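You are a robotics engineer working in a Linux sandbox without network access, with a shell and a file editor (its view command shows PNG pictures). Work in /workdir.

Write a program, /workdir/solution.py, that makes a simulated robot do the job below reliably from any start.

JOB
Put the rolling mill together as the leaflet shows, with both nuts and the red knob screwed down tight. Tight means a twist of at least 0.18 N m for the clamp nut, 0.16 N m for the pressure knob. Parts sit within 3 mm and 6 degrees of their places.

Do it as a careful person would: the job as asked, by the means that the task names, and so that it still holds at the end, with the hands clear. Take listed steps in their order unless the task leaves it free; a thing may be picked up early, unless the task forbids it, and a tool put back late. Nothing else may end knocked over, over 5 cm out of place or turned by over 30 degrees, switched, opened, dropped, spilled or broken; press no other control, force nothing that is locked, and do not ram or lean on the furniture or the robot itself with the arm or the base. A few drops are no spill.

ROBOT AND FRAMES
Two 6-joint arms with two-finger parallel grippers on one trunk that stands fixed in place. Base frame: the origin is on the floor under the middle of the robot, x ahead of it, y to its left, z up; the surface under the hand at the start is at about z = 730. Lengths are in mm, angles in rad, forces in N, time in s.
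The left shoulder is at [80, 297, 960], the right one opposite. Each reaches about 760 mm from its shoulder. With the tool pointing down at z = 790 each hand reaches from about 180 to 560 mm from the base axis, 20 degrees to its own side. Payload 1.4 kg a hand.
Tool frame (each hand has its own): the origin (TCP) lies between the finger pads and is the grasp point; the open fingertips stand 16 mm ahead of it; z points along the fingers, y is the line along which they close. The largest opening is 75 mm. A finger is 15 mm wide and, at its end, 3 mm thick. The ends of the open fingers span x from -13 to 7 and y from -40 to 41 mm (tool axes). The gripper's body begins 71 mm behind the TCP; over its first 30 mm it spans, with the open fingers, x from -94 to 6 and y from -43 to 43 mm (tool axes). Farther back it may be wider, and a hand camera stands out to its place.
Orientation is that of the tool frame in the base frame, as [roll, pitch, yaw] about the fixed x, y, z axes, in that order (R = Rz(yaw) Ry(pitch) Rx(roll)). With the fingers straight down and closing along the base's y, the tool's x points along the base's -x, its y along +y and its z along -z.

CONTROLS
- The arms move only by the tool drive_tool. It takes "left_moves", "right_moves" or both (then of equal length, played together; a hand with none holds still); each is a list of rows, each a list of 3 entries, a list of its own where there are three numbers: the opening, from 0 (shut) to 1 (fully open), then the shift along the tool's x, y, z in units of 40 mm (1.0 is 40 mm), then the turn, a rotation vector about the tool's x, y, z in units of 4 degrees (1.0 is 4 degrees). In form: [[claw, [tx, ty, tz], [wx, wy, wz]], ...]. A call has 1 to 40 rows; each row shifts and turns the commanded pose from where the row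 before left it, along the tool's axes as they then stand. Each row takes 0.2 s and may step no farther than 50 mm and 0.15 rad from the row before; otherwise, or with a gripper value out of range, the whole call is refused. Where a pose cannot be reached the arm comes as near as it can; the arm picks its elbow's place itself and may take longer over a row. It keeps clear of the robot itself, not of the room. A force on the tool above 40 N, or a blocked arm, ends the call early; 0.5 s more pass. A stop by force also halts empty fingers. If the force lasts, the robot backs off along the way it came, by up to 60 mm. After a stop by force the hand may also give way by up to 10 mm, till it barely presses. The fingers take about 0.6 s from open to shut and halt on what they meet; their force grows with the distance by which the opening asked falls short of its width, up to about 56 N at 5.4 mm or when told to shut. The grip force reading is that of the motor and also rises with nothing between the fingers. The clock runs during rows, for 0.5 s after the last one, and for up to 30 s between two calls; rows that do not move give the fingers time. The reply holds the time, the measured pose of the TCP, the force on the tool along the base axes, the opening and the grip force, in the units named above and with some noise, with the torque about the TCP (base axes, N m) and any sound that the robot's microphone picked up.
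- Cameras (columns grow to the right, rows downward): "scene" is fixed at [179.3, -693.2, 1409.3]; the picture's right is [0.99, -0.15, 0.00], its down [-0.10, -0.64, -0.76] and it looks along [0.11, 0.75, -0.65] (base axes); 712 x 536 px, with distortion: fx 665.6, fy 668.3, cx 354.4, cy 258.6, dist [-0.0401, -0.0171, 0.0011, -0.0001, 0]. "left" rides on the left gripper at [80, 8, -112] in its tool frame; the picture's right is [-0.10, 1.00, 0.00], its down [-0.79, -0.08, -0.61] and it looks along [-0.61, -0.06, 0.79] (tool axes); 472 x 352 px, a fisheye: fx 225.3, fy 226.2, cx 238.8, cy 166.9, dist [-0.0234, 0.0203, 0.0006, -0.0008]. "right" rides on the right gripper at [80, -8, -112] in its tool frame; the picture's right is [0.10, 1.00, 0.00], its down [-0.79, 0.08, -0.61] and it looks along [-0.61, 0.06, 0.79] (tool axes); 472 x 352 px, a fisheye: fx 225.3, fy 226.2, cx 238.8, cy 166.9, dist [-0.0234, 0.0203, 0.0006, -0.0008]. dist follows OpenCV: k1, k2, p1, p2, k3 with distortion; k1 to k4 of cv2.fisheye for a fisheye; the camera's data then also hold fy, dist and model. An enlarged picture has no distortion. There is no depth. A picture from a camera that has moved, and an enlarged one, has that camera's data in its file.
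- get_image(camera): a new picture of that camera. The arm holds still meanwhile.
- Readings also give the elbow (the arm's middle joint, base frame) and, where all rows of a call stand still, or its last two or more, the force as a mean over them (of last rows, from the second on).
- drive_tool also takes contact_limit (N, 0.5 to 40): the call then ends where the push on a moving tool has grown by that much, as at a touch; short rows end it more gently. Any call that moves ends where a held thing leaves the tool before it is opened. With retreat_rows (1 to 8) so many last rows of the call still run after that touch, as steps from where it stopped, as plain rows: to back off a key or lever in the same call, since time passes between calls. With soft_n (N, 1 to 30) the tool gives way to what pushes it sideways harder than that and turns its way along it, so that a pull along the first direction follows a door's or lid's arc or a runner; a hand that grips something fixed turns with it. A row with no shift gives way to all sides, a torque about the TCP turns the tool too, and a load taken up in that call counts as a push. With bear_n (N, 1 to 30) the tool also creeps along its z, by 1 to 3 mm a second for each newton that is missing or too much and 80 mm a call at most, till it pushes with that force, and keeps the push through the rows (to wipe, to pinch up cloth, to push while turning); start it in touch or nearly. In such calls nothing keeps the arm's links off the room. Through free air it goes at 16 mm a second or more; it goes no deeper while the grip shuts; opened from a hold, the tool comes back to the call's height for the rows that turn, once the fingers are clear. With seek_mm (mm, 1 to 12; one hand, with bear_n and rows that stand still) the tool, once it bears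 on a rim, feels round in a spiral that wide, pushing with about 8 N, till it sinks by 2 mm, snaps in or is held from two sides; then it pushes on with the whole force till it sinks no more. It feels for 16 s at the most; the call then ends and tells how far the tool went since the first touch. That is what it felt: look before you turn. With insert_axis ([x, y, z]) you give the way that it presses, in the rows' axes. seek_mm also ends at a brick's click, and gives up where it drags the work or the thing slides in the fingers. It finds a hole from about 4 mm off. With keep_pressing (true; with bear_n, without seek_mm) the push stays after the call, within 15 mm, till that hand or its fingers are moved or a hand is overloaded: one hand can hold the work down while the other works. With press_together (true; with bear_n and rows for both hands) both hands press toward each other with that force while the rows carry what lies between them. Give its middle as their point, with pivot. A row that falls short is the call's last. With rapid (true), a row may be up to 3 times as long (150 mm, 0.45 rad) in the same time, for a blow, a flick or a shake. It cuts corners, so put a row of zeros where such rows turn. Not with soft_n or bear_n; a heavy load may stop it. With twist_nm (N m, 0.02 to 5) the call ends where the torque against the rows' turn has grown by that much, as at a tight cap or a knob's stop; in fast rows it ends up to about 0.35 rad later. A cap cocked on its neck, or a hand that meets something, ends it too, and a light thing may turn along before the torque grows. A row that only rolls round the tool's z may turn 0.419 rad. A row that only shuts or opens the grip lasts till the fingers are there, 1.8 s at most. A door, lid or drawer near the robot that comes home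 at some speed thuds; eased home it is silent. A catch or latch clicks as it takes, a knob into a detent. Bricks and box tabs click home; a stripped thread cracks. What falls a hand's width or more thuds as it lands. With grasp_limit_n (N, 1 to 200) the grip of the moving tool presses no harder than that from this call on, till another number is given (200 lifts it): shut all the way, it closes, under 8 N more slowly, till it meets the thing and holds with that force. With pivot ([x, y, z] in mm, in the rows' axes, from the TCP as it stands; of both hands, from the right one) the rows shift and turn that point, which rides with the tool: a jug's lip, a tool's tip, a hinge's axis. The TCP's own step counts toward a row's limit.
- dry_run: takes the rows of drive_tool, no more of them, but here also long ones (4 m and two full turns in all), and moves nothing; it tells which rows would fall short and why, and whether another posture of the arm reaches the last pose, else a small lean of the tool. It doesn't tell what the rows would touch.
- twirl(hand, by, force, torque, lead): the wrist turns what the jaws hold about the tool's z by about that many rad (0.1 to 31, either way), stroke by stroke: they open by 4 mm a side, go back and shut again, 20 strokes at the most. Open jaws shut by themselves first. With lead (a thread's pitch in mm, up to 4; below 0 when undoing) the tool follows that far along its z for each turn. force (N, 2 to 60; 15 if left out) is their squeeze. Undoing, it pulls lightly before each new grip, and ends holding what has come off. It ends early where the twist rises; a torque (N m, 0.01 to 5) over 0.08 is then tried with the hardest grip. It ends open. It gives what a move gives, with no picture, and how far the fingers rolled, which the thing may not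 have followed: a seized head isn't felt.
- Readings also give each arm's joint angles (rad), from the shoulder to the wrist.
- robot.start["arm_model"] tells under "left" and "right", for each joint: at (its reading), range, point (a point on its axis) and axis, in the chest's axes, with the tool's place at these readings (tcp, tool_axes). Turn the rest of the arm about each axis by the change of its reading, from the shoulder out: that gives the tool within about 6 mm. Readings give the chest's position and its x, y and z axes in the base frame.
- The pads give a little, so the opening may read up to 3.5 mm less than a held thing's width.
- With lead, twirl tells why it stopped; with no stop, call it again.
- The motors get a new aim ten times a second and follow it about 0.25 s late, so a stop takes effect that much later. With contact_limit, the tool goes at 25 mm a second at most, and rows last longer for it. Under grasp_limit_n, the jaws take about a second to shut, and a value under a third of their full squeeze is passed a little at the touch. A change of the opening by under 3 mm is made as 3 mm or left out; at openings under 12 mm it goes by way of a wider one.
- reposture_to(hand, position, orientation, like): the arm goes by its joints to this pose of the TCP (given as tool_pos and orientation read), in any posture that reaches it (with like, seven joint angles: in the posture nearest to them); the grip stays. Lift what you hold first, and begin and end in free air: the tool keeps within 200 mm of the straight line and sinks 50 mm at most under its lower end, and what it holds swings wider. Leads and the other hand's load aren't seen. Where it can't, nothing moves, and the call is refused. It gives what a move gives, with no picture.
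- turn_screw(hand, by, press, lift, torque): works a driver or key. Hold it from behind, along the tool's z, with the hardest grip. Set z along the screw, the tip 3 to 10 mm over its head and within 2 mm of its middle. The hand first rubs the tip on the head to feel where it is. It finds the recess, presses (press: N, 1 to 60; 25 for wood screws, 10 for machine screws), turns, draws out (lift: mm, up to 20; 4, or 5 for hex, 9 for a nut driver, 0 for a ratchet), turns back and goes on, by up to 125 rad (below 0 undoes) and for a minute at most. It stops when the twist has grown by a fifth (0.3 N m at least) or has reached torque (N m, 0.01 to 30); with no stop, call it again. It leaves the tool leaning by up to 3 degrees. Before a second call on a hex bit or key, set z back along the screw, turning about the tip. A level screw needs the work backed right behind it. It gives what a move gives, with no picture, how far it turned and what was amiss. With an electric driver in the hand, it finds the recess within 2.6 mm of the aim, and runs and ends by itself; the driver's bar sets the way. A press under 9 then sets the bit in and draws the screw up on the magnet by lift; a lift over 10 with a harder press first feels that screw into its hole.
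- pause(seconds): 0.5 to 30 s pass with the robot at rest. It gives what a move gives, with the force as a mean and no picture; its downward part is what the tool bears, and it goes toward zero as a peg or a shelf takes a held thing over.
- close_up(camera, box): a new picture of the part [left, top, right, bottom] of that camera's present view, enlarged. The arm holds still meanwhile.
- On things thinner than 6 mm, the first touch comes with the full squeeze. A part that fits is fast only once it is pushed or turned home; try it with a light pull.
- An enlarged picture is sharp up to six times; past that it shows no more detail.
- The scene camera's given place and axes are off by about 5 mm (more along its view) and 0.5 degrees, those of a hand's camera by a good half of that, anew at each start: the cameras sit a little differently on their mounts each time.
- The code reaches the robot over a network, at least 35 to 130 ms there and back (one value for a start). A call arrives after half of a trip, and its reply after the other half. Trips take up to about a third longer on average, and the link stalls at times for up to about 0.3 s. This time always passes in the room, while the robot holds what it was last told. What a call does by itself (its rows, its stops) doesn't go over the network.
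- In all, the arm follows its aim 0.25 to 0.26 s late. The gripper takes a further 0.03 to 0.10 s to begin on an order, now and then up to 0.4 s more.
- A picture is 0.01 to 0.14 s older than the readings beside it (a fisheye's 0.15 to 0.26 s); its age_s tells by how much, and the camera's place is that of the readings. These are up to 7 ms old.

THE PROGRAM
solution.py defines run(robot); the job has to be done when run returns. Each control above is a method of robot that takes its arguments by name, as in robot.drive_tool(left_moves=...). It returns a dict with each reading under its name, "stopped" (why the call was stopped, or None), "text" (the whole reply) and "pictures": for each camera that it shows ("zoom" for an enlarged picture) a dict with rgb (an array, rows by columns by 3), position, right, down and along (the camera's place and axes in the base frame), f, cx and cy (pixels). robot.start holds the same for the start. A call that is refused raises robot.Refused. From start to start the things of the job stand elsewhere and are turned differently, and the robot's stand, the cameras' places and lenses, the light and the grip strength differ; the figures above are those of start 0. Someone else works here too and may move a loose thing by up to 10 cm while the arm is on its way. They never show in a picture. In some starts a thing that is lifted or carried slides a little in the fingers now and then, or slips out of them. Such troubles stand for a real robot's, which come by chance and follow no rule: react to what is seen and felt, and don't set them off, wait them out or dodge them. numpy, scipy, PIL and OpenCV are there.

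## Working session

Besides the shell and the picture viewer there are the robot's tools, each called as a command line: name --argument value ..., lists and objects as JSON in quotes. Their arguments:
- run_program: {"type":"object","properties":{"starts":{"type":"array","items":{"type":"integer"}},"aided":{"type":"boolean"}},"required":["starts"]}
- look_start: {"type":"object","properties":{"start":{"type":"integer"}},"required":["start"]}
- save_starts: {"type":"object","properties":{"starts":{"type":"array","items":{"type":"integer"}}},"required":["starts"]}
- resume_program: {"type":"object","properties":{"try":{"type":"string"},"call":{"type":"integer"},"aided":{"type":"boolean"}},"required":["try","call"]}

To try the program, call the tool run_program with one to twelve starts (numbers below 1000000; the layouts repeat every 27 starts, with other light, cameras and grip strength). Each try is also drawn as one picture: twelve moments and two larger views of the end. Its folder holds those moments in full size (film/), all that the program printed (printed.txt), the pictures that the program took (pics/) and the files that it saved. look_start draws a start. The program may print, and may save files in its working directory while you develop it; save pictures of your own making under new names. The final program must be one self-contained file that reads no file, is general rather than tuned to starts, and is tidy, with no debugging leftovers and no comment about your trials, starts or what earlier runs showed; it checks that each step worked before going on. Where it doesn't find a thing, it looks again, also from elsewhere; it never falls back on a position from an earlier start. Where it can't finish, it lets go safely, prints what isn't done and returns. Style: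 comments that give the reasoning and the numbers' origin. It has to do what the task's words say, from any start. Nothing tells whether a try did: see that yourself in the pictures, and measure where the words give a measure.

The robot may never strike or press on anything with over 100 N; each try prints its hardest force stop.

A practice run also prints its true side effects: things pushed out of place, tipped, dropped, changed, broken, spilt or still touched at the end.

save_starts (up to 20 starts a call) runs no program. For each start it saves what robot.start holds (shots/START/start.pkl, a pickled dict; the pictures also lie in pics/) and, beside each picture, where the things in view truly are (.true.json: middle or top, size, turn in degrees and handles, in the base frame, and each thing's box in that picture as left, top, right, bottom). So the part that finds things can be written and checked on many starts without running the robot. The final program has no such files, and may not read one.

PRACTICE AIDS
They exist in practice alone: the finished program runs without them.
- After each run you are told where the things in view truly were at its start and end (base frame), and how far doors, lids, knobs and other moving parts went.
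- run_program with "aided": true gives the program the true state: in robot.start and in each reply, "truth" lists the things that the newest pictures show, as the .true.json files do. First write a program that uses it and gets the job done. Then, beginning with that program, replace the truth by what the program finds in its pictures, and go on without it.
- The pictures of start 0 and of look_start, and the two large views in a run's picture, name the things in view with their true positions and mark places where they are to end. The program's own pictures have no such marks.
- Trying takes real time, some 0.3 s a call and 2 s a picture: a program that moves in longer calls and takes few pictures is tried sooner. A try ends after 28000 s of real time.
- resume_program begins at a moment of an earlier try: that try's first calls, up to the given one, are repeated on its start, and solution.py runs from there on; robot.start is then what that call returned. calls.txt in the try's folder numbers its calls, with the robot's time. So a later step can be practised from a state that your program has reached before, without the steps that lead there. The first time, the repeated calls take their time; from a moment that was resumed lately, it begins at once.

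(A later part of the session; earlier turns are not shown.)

View /workdir/view/a.png

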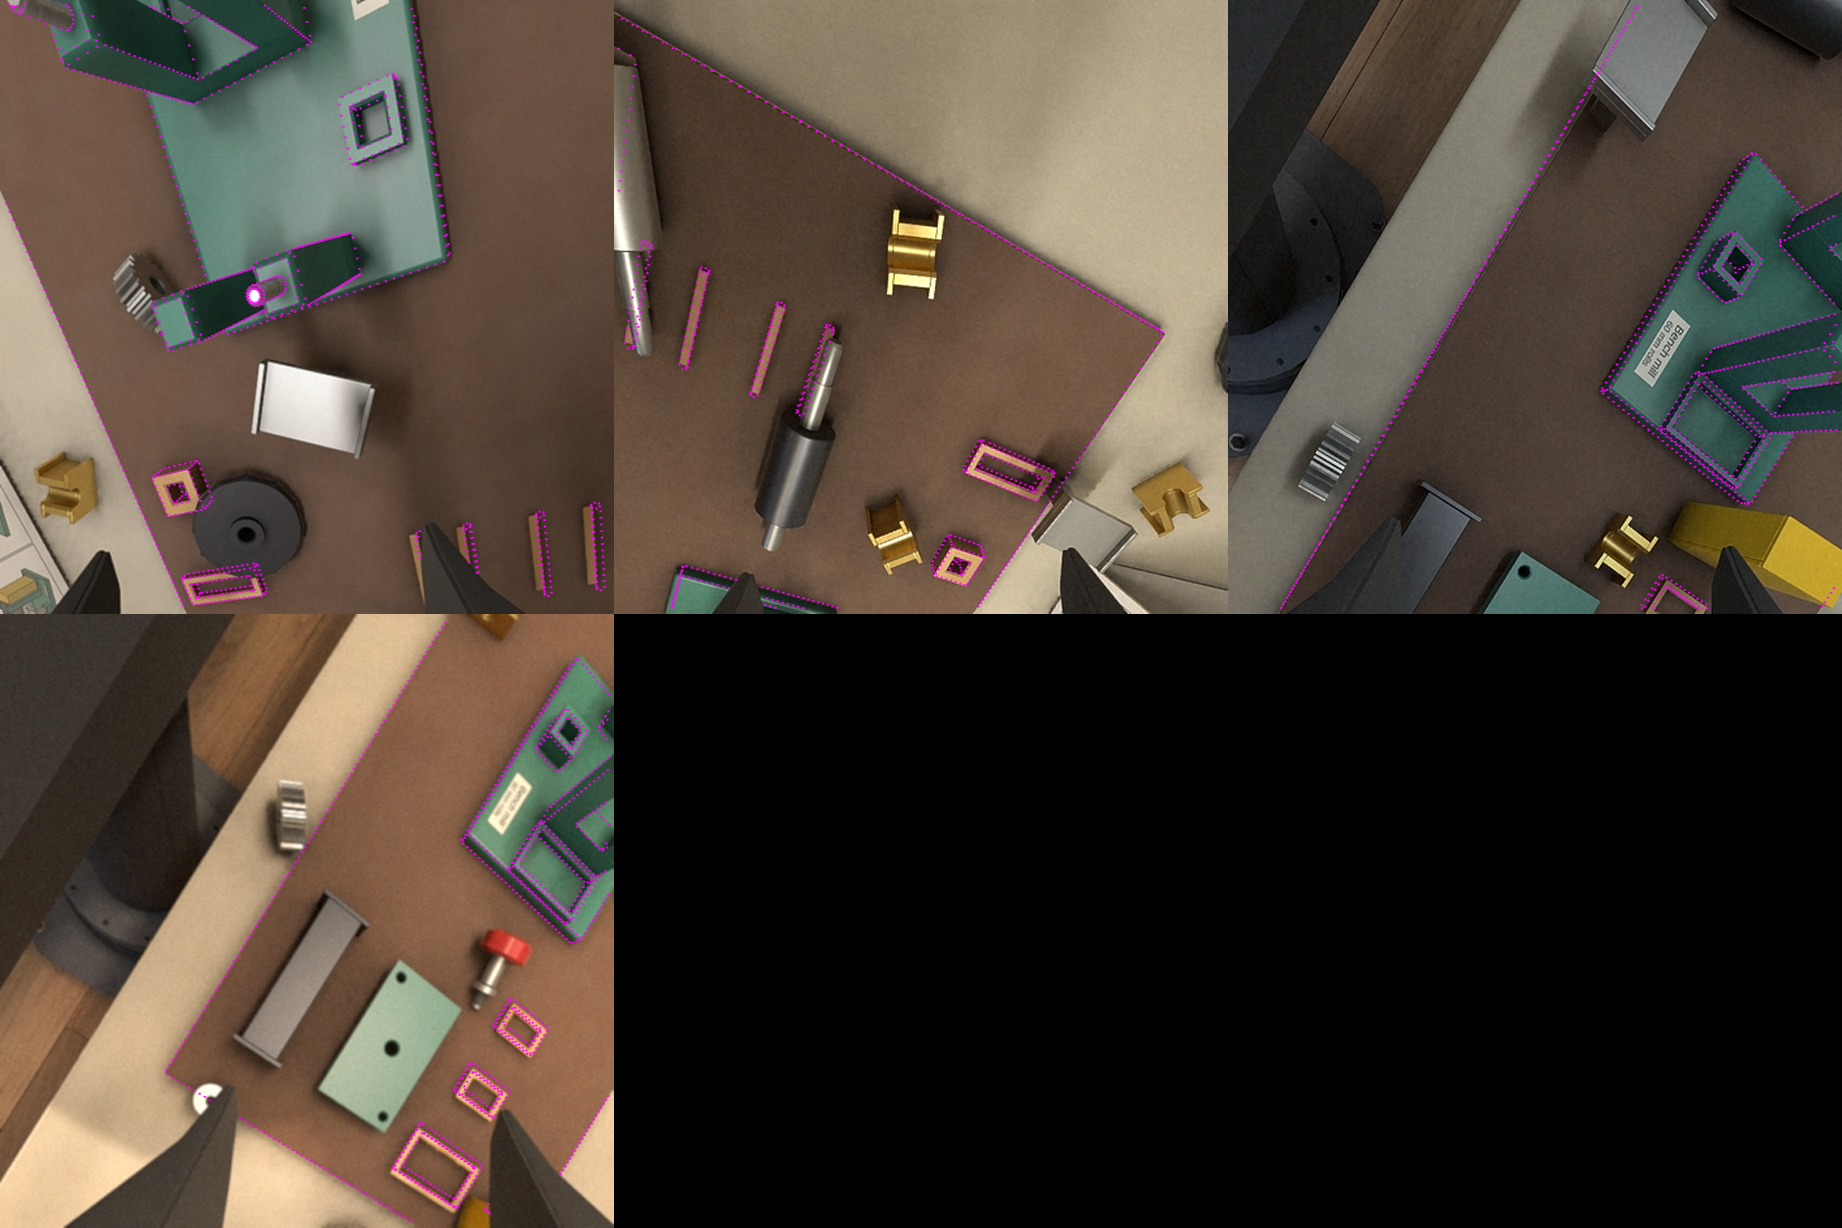

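```bash
cd /workdir && ls -la src dev && wc -l src/*.py dev/*.py && cat src/a_geom.py src/b_view.py
```

```text
dev:
total 200
drwxr-xr-x 3 agent agent  4096 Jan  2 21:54 .
drwxr-xr-x 9 agent agent  4096 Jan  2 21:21 ..
drwxr-xr-x 2 agent agent  4096 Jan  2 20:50 __pycache__
-rw-r--r-- 1 agent agent  4155 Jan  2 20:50 base.py
-rw-r--r-- 1 agent agent   702 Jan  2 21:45 bench.py
-rw-r--r-- 1 agent agent   241 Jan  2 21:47 build.py
-rw-r--r-- 1 agent agent 94002 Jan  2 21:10 cal.pkl
-rw-r--r-- 1 agent agent   843 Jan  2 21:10 cal.py
-rw-r--r-- 1 agent agent  2004 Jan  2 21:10 cal2.py
-rw-r--r-- 1 agent agent  1562 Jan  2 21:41 cal3.py
-rw-r--r-- 1 agent agent  1455 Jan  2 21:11 fing.py
-rw-r--r-- 1 agent agent  3451 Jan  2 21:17 fing2.py
-rw-r--r-- 1 agent agent  5889 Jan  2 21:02 framefit.pkl
-rw-r--r-- 1 agent agent   831 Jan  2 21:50 hook_survey.py
-rw-r--r-- 1 agent agent  1213 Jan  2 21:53 lib.py
-rw-r--r-- 1 agent agent  1544 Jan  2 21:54 matfit.py
-rw-r--r-- 1 agent agent   488 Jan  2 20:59 meas.py
-rw-r--r-- 1 agent agent   894 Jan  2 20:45 montage.py
-rw-r--r-- 1 agent agent  6321 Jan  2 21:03 partfit.py
-rw-r--r-- 1 agent agent  1206 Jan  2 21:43 rect.py
-rw-r--r-- 1 agent agent  4410 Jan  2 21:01 shapefit.py
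-rw-r--r-- 1 agent agent   391 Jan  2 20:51 show.py
-rw-r--r-- 1 agent agent   839 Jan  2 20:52 showp.py
-rw-r--r-- 1 agent agent  1277 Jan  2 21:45 tri.py

src:
total 76
drwxr-xr-x 2 agent agent  4096 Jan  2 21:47 .
drwxr-xr-x 9 agent agent  4096 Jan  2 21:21 ..
-rw-r--r-- 1 agent agent  8418 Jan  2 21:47 a_geom.py
-rw-r--r-- 1 agent agent 10493 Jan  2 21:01 b_view.py
-rw-r--r-- 1 agent agent  4120 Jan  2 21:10 c_parts.py
-rw-r--r-- 1 agent agent 13517 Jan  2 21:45 d_robot.py
-rw-r--r-- 1 agent agent  5122 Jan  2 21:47 e_room.py
-rw-r--r-- 1 agent agent 10238 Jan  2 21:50 g_shop.py
  201 src/a_geom.py
  209 src/b_view.py
   87 src/c_parts.py
  253 src/d_robot.py
  106 src/e_room.py
  190 src/g_shop.py
   82 dev/base.py
   16 dev/bench.py
    4 dev/build.py
   14 dev/cal.py
   29 dev/cal2.py
   25 dev/cal3.py
   22 dev/fing.py
   50 dev/fing2.py
   12 dev/hook_survey.py
   22 dev/lib.py
   23 dev/matfit.py
   10 dev/meas.py
   19 dev/montage.py
   89 dev/partfit.py
   19 dev/rect.py
   64 dev/shapefit.py
    9 dev/show.py
   17 dev/showp.py
   16 dev/tri.py
 1588 total
import functools
import itertools
import math

import cv2
import numpy as np
from scipy.optimize import least_squares
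from scipy.spatial import ConvexHull, cKDTree
from scipy.spatial.distance import cdist

# ----------------------------------------------------------------------------------------------
# Rigid motions.  A pose is a 4x4 matrix in mm; rot_x, rot_y and rot_z take degrees.
# ----------------------------------------------------------------------------------------------

X, Y, Z = np.eye(3)
norm = np.linalg.norm


def unit(v):
    return np.asarray(v, float) / norm(v)


def rot(vector):
    """Rotation matrix of a rotation vector (rad)."""
    return cv2.Rodrigues(np.asarray(vector, float))[0]


def rotvec(R):
    """Rotation vector of a rotation matrix; exact also for very small turns."""
    w = np.array([R[2, 1] - R[1, 2], R[0, 2] - R[2, 0], R[1, 0] - R[0, 1]]) / 2
    s, c = norm(w), (R[0, 0] + R[1, 1] + R[2, 2] - 1) / 2
    if c < -0.99:
        return cv2.Rodrigues(np.ascontiguousarray(R[:3, :3]))[0].ravel()
    return w * (math.atan2(s, c) / s) if s > 1e-12 else w


def rot_x(deg):
    return rot(X * math.radians(deg))


def rot_y(deg):
    return rot(Y * math.radians(deg))


def rot_z(deg):
    return rot(Z * math.radians(deg))


def swing(a, b):
    """The least rotation that takes direction a to direction b."""
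    a, b = unit(a), unit(b)
    w = np.cross(a, b)
    if norm(w) < 1e-9:
        return np.eye(3) if a @ b > 0 else rot(math.pi * unit(np.cross(a, [0.36, 0.48, 0.8])))
    return rot(unit(w) * math.atan2(norm(w), a @ b))


def pose(R=None, p=None):
    T = np.eye(4)
    if R is not None:
        T[:3, :3] = R
    if p is not None:
        T[:3, 3] = p
    return T


def inv(T):
    return pose(T[:3, :3].T, -T[:3, :3].T @ T[:3, 3])


def apply(T, points):
    return np.asarray(points) @ T[:3, :3].T + T[:3, 3]


def shifted(T, by):
    return pose(T[:3, :3], T[:3, 3] + by)


def turned(T, R, about):
    return pose(R @ T[:3, :3], about + R @ (T[:3, 3] - about))


def gap(A, B):
    """Distance (mm) and angle (degrees) between two poses."""
    return norm(A[:3, 3] - B[:3, 3]), math.degrees(norm(rotvec(A[:3, :3].T @ B[:3, :3])))


def between(A, B, s):
    return pose(A[:3, :3] @ rot(s * rotvec(A[:3, :3].T @ B[:3, :3])), A[:3, 3] + s * (B[:3, 3] - A[:3, 3]))


# ----------------------------------------------------------------------------------------------
# Shapes: unions of convex pieces, with the edges that a camera can see on them.
# ----------------------------------------------------------------------------------------------

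def box(x0, x1, y0, y1, z0, z1):
    return np.array(list(itertools.product((x0, x1), (y0, y1), (z0, z1))), float)


def lathe(profile, axis=2, at=(0, 0, 0), sides=24):
    """Convex body of revolution about y or z from (radius, place along the axis) pairs."""
    a = np.arange(sides) * 2 * np.pi / sides
    rings = np.vstack([np.c_[r * np.cos(a), r * np.sin(a), np.full(sides, h)] for r, h in profile])
    return (rings[:, [0, 2, 1]] if axis == 1 else rings) + at


def prism(outline, y0, y1):
    """Convex outline in the x-z plane, drawn out along y."""
    return np.array([(x, y, z) for x, z in outline for y in (y0, y1)], float)


def walls(x0, x1, y0, y1, z0, z1, thick):
    return [box(x0, x0 + thick, y0, y1, z0, z1), box(x1 - thick, x1, y0, y1, z0, z1),
            box(x0 + thick, x1 - thick, y0, y0 + thick, z0, z1), box(x0 + thick, x1 - thick, y1 - thick, y1, z0, z1)]


def circle(radius, centre, normal):
    """A line drawn on a face (the rim of a hole): its points and the face's normal."""
    return lathe([(radius, 0)]) @ swing(Z, normal).T + centre, np.asarray(normal, float)


class Shape:
    def __init__(self, pieces, lines=(), step=1.5):
        self.pieces, planes, edges = [], [], []
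        for points in pieces:
            hull = ConvexHull(points)
            eq = hull.equations
            self.pieces.append(points[hull.vertices])
            planes.append(eq[np.unique(np.round(eq, 5) + 0.0, axis=0, return_index=True)[1]])
            for i, (corners, others) in enumerate(zip(hull.simplices, hull.neighbors)):
                for k, j in enumerate(others):
                    if i < j and eq[i, :3] @ eq[j, :3] < 0.9999:
                        edges.append((points[corners[k - 1]], points[corners[k - 2]], eq[i, :3], eq[j, :3]))
        self.first = np.cumsum([0] + [len(p) for p in planes[:-1]])
        self.planes = np.vstack(planes).astype(np.float32)
        self.corners = np.vstack(self.pieces)
        self.hull = self.corners[ConvexHull(self.corners).vertices]
        self.low, self.high = self.corners.min(0), self.corners.max(0)
        self.middle = (self.low + self.high) / 2
        self.radius = norm(self.hull - self.middle, axis=1).max()
        edges += [(a, b, n, n) for loop, n in lines for a, b in zip(loop, np.roll(loop, 1, 0))]
        self._sample_edges(edges, step)

    def _sample_edges(self, edges, step):
        rows = []
        for a, b, n1, n2 in edges:
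            length = norm(b - a)
            n = max(1, round(length / step))
            rows += [np.r_[a + (b - a) * (i + 0.5) / n, (b - a) / length, n1, n2, length / n] for i in range(n)]
        rows = np.array(rows)
        point, along, n1, n2 = rows[:, :3], rows[:, 3:6], rows[:, 6:9], rows[:, 9:12]
        # Where pieces join, an edge may be buried or lie in a flat face: see how much of a small
        # ring round it is inside the body.  Half means flat, all means buried.
        a = (np.arange(24) + 0.5) * np.pi / 12
        side = np.cross(along, n1)
        filled = np.mean([self.distance(point + 0.1 * (np.cos(t) * n1 + np.sin(t) * side)) < 1e-3 for t in a], 0)
        bend = (n1 * n2).sum(1)
        drawn, rounded = bend > 0.9999, (bend > 0.93) & (bend <= 0.9999)
        keep = np.where(drawn | rounded, filled < 0.55, (abs(filled - 0.5) > 0.05) & (filled < 0.9))
        keep &= ~rounded | (self.distance(point + 0.1 * (n1 + n2)) > 0.05)
        self.point, self.along, self.n1, self.n2 = point[keep], along[keep], n1[keep], n2[keep]
        self.length, self.rounded = rows[keep, 12], rounded[keep]

    def distance(self, points):
        """Signed distance to the body; a little too small off its edges and corners."""
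        d = self.planes[:, :3] @ np.asarray(points, np.float32).T + self.planes[:, 3:]
        return np.maximum.reduceat(d, self.first).min(0)

    def skin(self):
        """Points about 4 mm apart all over the body, for telling how near it comes to other things."""
        grid = np.stack(np.meshgrid(*(np.linspace(a + 0.2, b - 0.2, 2 + int((b - a) / 5))
                                      for a, b in zip(self.low, self.high))), -1).reshape(-1, 3)
        points = np.vstack([self.corners, self.point, grid[abs(self.distance(grid) + 1.5) < 1.5]])
        return points[np.unique(np.floor(points / 4), axis=0, return_index=True)[1]]

    def hides(self, eye, points, slack=0.03):
        """Which of the points the body hides from the eye (both in the body's frame)."""
        ray = points - eye
        t = np.clip(ray @ (self.middle - eye) / (ray * ray).sum(1), 0, 1)
        near = np.flatnonzero(norm(eye + ray * t[:, None] - self.middle, axis=1) < self.radius)
        hidden = np.zeros(len(points), bool)
        if len(near):
            height = (self.planes[:, :3] @ eye + self.planes[:, 3] + slack).astype(np.float32)[:, None]
            rate = self.planes[:, :3] @ ray[near].T.astype(np.float32) + np.float32(1e-9)
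            with np.errstate(divide='ignore', invalid='ignore'):
                t = -height / rate
            enter = np.maximum.reduceat(np.where(rate < 0, t, 0), self.first)
            leave = np.minimum.reduceat(np.where(rate > 0, t, 1), self.first)
            hidden[near] = (enter < np.minimum(leave, 1)).any(0)
        return hidden

    def seen_edges(self, eye, limit=400):
        """Edge samples that the eye sees, and whether each lies on an outline."""
        sight = eye - self.point
        f1, f2 = (self.n1 * sight).sum(1) > 0, (self.n2 * sight).sum(1) > 0
        index = np.flatnonzero(np.where(self.rounded, f1 != f2, f1 | f2))
        if len(index) > 2 * limit:
            index = index[np.linspace(0, len(index) - 1, 2 * limit).astype(int)]
        index = index[~self.hides(eye, self.point[index])]
        return index, f1[index] != f2[index]


# ----------------------------------------------------------------------------------------------
# Pictures, and fitting a shape's edges to them.
# ----------------------------------------------------------------------------------------------

def camera_pose(picture):
    u, _, vt = np.linalg.svd(np.array([picture['right'], picture['down'], picture['along']]).T)
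    return pose(u @ vt, picture['position'])


class View:
    """An enlarged (so undistorted) picture, where it was taken from, and what blocks its sight."""

    def __init__(self, picture, T=None):
        self.rgb = picture['rgb']
        self.T = camera_pose(picture) if T is None else T
        self.f, self.centre = picture['f'], np.array([picture['cx'], picture['cy']])
        self.size = np.array(self.rgb.shape[1::-1])
        self.blockers = []
        self._slopes = None

    @property
    def slopes(self):
        """Gradients of the three colours, on a log scale so that dark and bright parts count alike."""
        if self._slopes is None:
            smooth = np.log(cv2.GaussianBlur(self.rgb.astype(np.float32), (0, 0), 0.9) + 30)
            self._slopes = [cv2.Sobel(smooth, cv2.CV_32F, *d, scale=0.125) for d in ((1, 0), (0, 1))]
        return self._slopes

    def project(self, points):
        x = (points - self.T[:3, 3]) @ self.T[:3, :3]
        return self.f * x[..., :2] / np.maximum(x[..., 2:], 1e-3) + self.centre

    def ray(self, pixel):
        d = (np.asarray(pixel, float) - self.centre) / self.f
        return np.concatenate([d, np.ones(d.shape[:-1] + (1,))], -1) @ self.T[:3, :3].T

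    def on_level(self, pixel, z):
        d = self.ray(pixel)
        return self.T[:3, 3] + d * (z - self.T[2, 3]) / d[..., 2:]

    def scale(self, point):
        """Pixels per mm at a point."""
        return self.f / max((point - self.T[:3, 3]) @ self.T[:3, 2], 1.0)

    def shows(self, points, border=3, blockers=None):
        pixel = self.project(points)
        ok = ((pixel > border) & (pixel < self.size - 1 - border)).all(1)
        for shape, T in self.blockers if blockers is None else blockers:
            back = inv(T)
            if ok.any():
                ok[ok] = ~shape.hides(apply(back, self.T[:3, 3]), apply(back, points[ok]))
        return ok

    def edges(self, shape, T, limit=400):
        """The shape's edge samples in sight: index, outline flag, pixel, unit normal, length in pixels."""
        index, outline = shape.seen_edges(apply(inv(T), self.T[:3, 3]), limit)
        points = apply(T, shape.point[index])
        pixel = self.project(points)
        way = self.project(points + 0.1 * shape.along[index] @ T[:3, :3].T) - pixel
        stretch = norm(way, axis=1) + 1e-9
        ok = self.shows(points) & (stretch > 0.02 * self.scale(T[:3, 3]))
        normal = np.c_[-way[:, 1], way[:, 0]] / stretch[:, None]
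        return index[ok], outline[ok], pixel[ok], normal[ok], (10 * stretch * shape.length[index])[ok]

    def profile(self, pixel, normal, offsets):
        """Strength of edges that run square to each normal, at the given offsets along it."""
        at = (pixel[:, None] + normal[:, None] * offsets[None, :, None]).astype(np.float32)
        gx, gy = (cv2.remap(g, at[..., 0], at[..., 1], cv2.INTER_LINEAR) for g in self.slopes)
        nx, ny = normal[:, 0, None, None], normal[:, 1, None, None]
        across, along = ((gx * nx + gy * ny) ** 2).mean(2), ((gy * nx - gx * ny) ** 2).mean(2)
        return np.sqrt(np.maximum(across - 3 * along, 0))

    def peaks(self, pixel, normal, reach, count=4):
        """Offsets and weights of the strongest edges within reach of each sample."""
        step = 0.7 if reach < 8 else 1.0
        offsets = np.arange(-math.ceil(reach / step) - 1, math.ceil(reach / step) + 2) * step
        g = self.profile(pixel, normal, offsets)
        left, mid, right = g[:, :-2], g[:, 1:-1], g[:, 2:]
        height = np.where((mid > left) & (mid >= right), mid, 0)
        place = offsets[1:-1] + step * np.clip(0.5 * (left - right) / np.minimum(left - 2 * mid + right, -1e-9), -1, 1)
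        best = np.argsort(-height, axis=1)[:, :count]
        return np.take_along_axis(place, best, 1), edge_weight(np.take_along_axis(height, best, 1))


def edge_weight(slope):
    """0 for grain (slopes under about 0.005 a pixel), 1 for a clear edge."""
    return slope ** 2 / (slope ** 2 + 0.012 ** 2)


def stiffness(mm, degrees, axes=np.eye(3)):
    """Inverse covariance of a pose (shift, then turn) that is known this well along these axes."""
    both = np.kron(np.eye(2), axes)
    return both @ np.diag(1 / np.r_[np.ones(3) * mm, np.ones(3) * np.radians(degrees)] ** 2) @ both.T


def offset(T, reference):
    return np.r_[T[:3, 3] - reference[:3, 3], rotvec(T[:3, :3] @ reference[:3, :3].T)]


def nudged(T, step):
    return pose(rot(step[3:]) @ T[:3, :3], T[:3, 3] + step[:3])


def edge_terms(view, local, T, pixel, normal):
    """How far the samples lie along their normals from where they were, and that offset's Jacobian."""
    arm = local @ T[:3, :3].T
    x = (arm + T[:3, 3] - view.T[:3, 3]) @ view.T[:3, :3]
    flat = x[:, :2] / x[:, 2:]
    moved = ((view.f * flat + view.centre - pixel) * normal).sum(1)
    pull = (view.f / x[:, 2:] * np.c_[normal, -(normal * flat).sum(1)]) @ view.T[:3, :3].T
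    return moved, np.c_[pull, np.cross(arm, pull)]


def fit(shape, T, views, prior, reaches=(2.0, 1.0, 0.5), expected=None, limit=400):
    """Pose at which the shape's edges lie on the pictures' edges, and its inverse covariance.

    Each round looks for edges within a reach (mm) of the projected ones and solves with weights that
    fade with distance.  The prior ties the pose to the expected one where the pictures say little."""
    expected = T if expected is None else expected
    information = prior
    for reach in reaches:
        found = []
        for view in views:
            index, _, pixel, normal, length = view.edges(shape, T, limit)
            if len(index) > 4:
                pixels = max(2.5, reach * view.scale(T[:3, 3]))
                # Neighbouring samples share their errors, so about 12 pixels of edge count as one measure.
                found.append((view, shape.point[index], pixel, normal, np.minimum(length / 12, 1), pixels,
                              *view.peaks(pixel, normal, pixels)))
        for width in (0.7, 0.5, 0.35, 0.25):
            information, pull = prior.copy(), -prior @ offset(T, expected)
            for view, local, pixel, normal, share, pixels, place, weight in found:
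                moved, J = edge_terms(view, local, T, pixel, normal)
                miss = place - moved[:, None]
                sigma = max(0.8, width * pixels)
                like = weight * np.exp(-0.5 * (miss / sigma) ** 2)
                pick = like.argmax(1)[:, None]
                w = share * np.take_along_axis(like, pick, 1)[:, 0] / sigma ** 2
                information = information + (J.T * w) @ J
                pull += (J.T * w) @ np.take_along_axis(miss, pick, 1)[:, 0]
            T = nudged(T, np.linalg.solve(information, pull))
    return T, information


def edge_match(shape, T, view, slack=0.25):
    """Share of the shape's edge length in sight that has an edge within slack (mm), and that length in mm."""
    index, outline, pixel, normal, length = view.edges(shape, T)
    if len(index) < 5:
        return 0.0, 0.0
    scale = view.scale(T[:3, 3])
    sigma = max(0.9, slack * scale)
    place, weight = view.peaks(pixel, normal, 2 * sigma)
    like = (weight * np.exp(-0.5 * (place / sigma) ** 2)).max(1)
    return np.average(like, weights=length * np.where(outline, 1, 0.6)), length.sum() / scale


def slide_into_place(shape, T, view, reach, rolls=(0,), count=1):
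    """The best poses that differ from T by a turn of the camera: up to reach mm across the picture."""
    scale = view.scale(T[:3, 3])
    cell = max(1.5, reach * scale / 25)
    n = math.ceil(reach * scale / cell)
    maps = direction_maps(view, cell)
    eye, results = view.T[:3, 3], []
    for roll in rolls:
        rolled = turned(T, rot(unit(T[:3, 3] - eye) * math.radians(roll)), eye)
        _, outline, pixel, normal, length = view.edges(shape, rolled, 250)
        if len(pixel) > 4:
            score = sweep(maps, pixel / cell, normal, length * np.where(outline, 1, 0.6), n)
            tops = np.argwhere(score == cv2.dilate(score, np.ones((3, 3))))
            results += [(score[i, j], rolled, np.array([j - n, i - n]) * cell) for i, j in tops]
    results.sort(key=lambda r: -r[0])
    middle = view.project(T[:3, 3])
    return [turned(R, swing(view.ray(middle), view.ray(middle + d)), eye) for _, R, d in results[:count]]


DIRECTIONS = 12


def direction_maps(view, cell):
    """For each of 12 edge directions, how surely such an edge is near; one value per cell of pixels."""
    gx, gy = view.slopes
    xx, yy, xy = (cv2.blur((a * b).mean(2), (3, 3)) for a, b in ((gx, gx), (gy, gy), (gx, gy)))
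    strength = np.sqrt(np.hypot(xx - yy, 2 * xy))
    angle = np.arctan2(2 * xy, xx - yy) / 2
    # Thin the edges to their crests, or a strong one would count as several pixels wide.
    u, v = np.meshgrid(np.arange(view.size[0], dtype=np.float32), np.arange(view.size[1], dtype=np.float32))
    c, s = np.cos(angle), np.sin(angle)
    crest = np.maximum(*(cv2.remap(strength, u + k * c, v + k * s, cv2.INTER_LINEAR) for k in (-1, 1))) <= strength
    weight = edge_weight(strength) * crest
    shrink = np.array([[1 / cell, 0, 0], [0, 1 / cell, 0]])
    size = tuple(int(n / cell) + 1 for n in view.size)
    spread = np.ones((2 * round(cell / 2) + 1,) * 2)
    maps = []
    for k in range(DIRECTIONS):
        fits = weight * np.maximum(np.cos(2 * (angle - k * np.pi / DIRECTIONS)), 0) ** 4
        small = cv2.warpAffine(cv2.dilate(fits.astype(np.float32), spread), shrink, size)
        maps.append(np.maximum(small, 0.6 * cv2.dilate(small, np.ones((3, 3)))))
    return np.array(maps)


def sweep(maps, cells, normal, weight, n):
    """Mean of the direction maps under a set of edge samples, for all shifts of up to n cells."""
    k = np.round(np.arctan2(normal[:, 1], normal[:, 0]) * DIRECTIONS / np.pi).astype(int) % DIRECTIONS
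    u, v = np.round(cells).astype(int).T
    padded = np.pad(maps, ((0, 0), (n + 1, n + 1), (n + 1, n + 1)))
    windows = np.lib.stride_tricks.sliding_window_view(padded, (2 * n + 1, 2 * n + 1), (1, 2))
    return np.tensordot((weight / weight.sum()).astype(np.float32), windows[k, v + 1, u + 1], 1)
```

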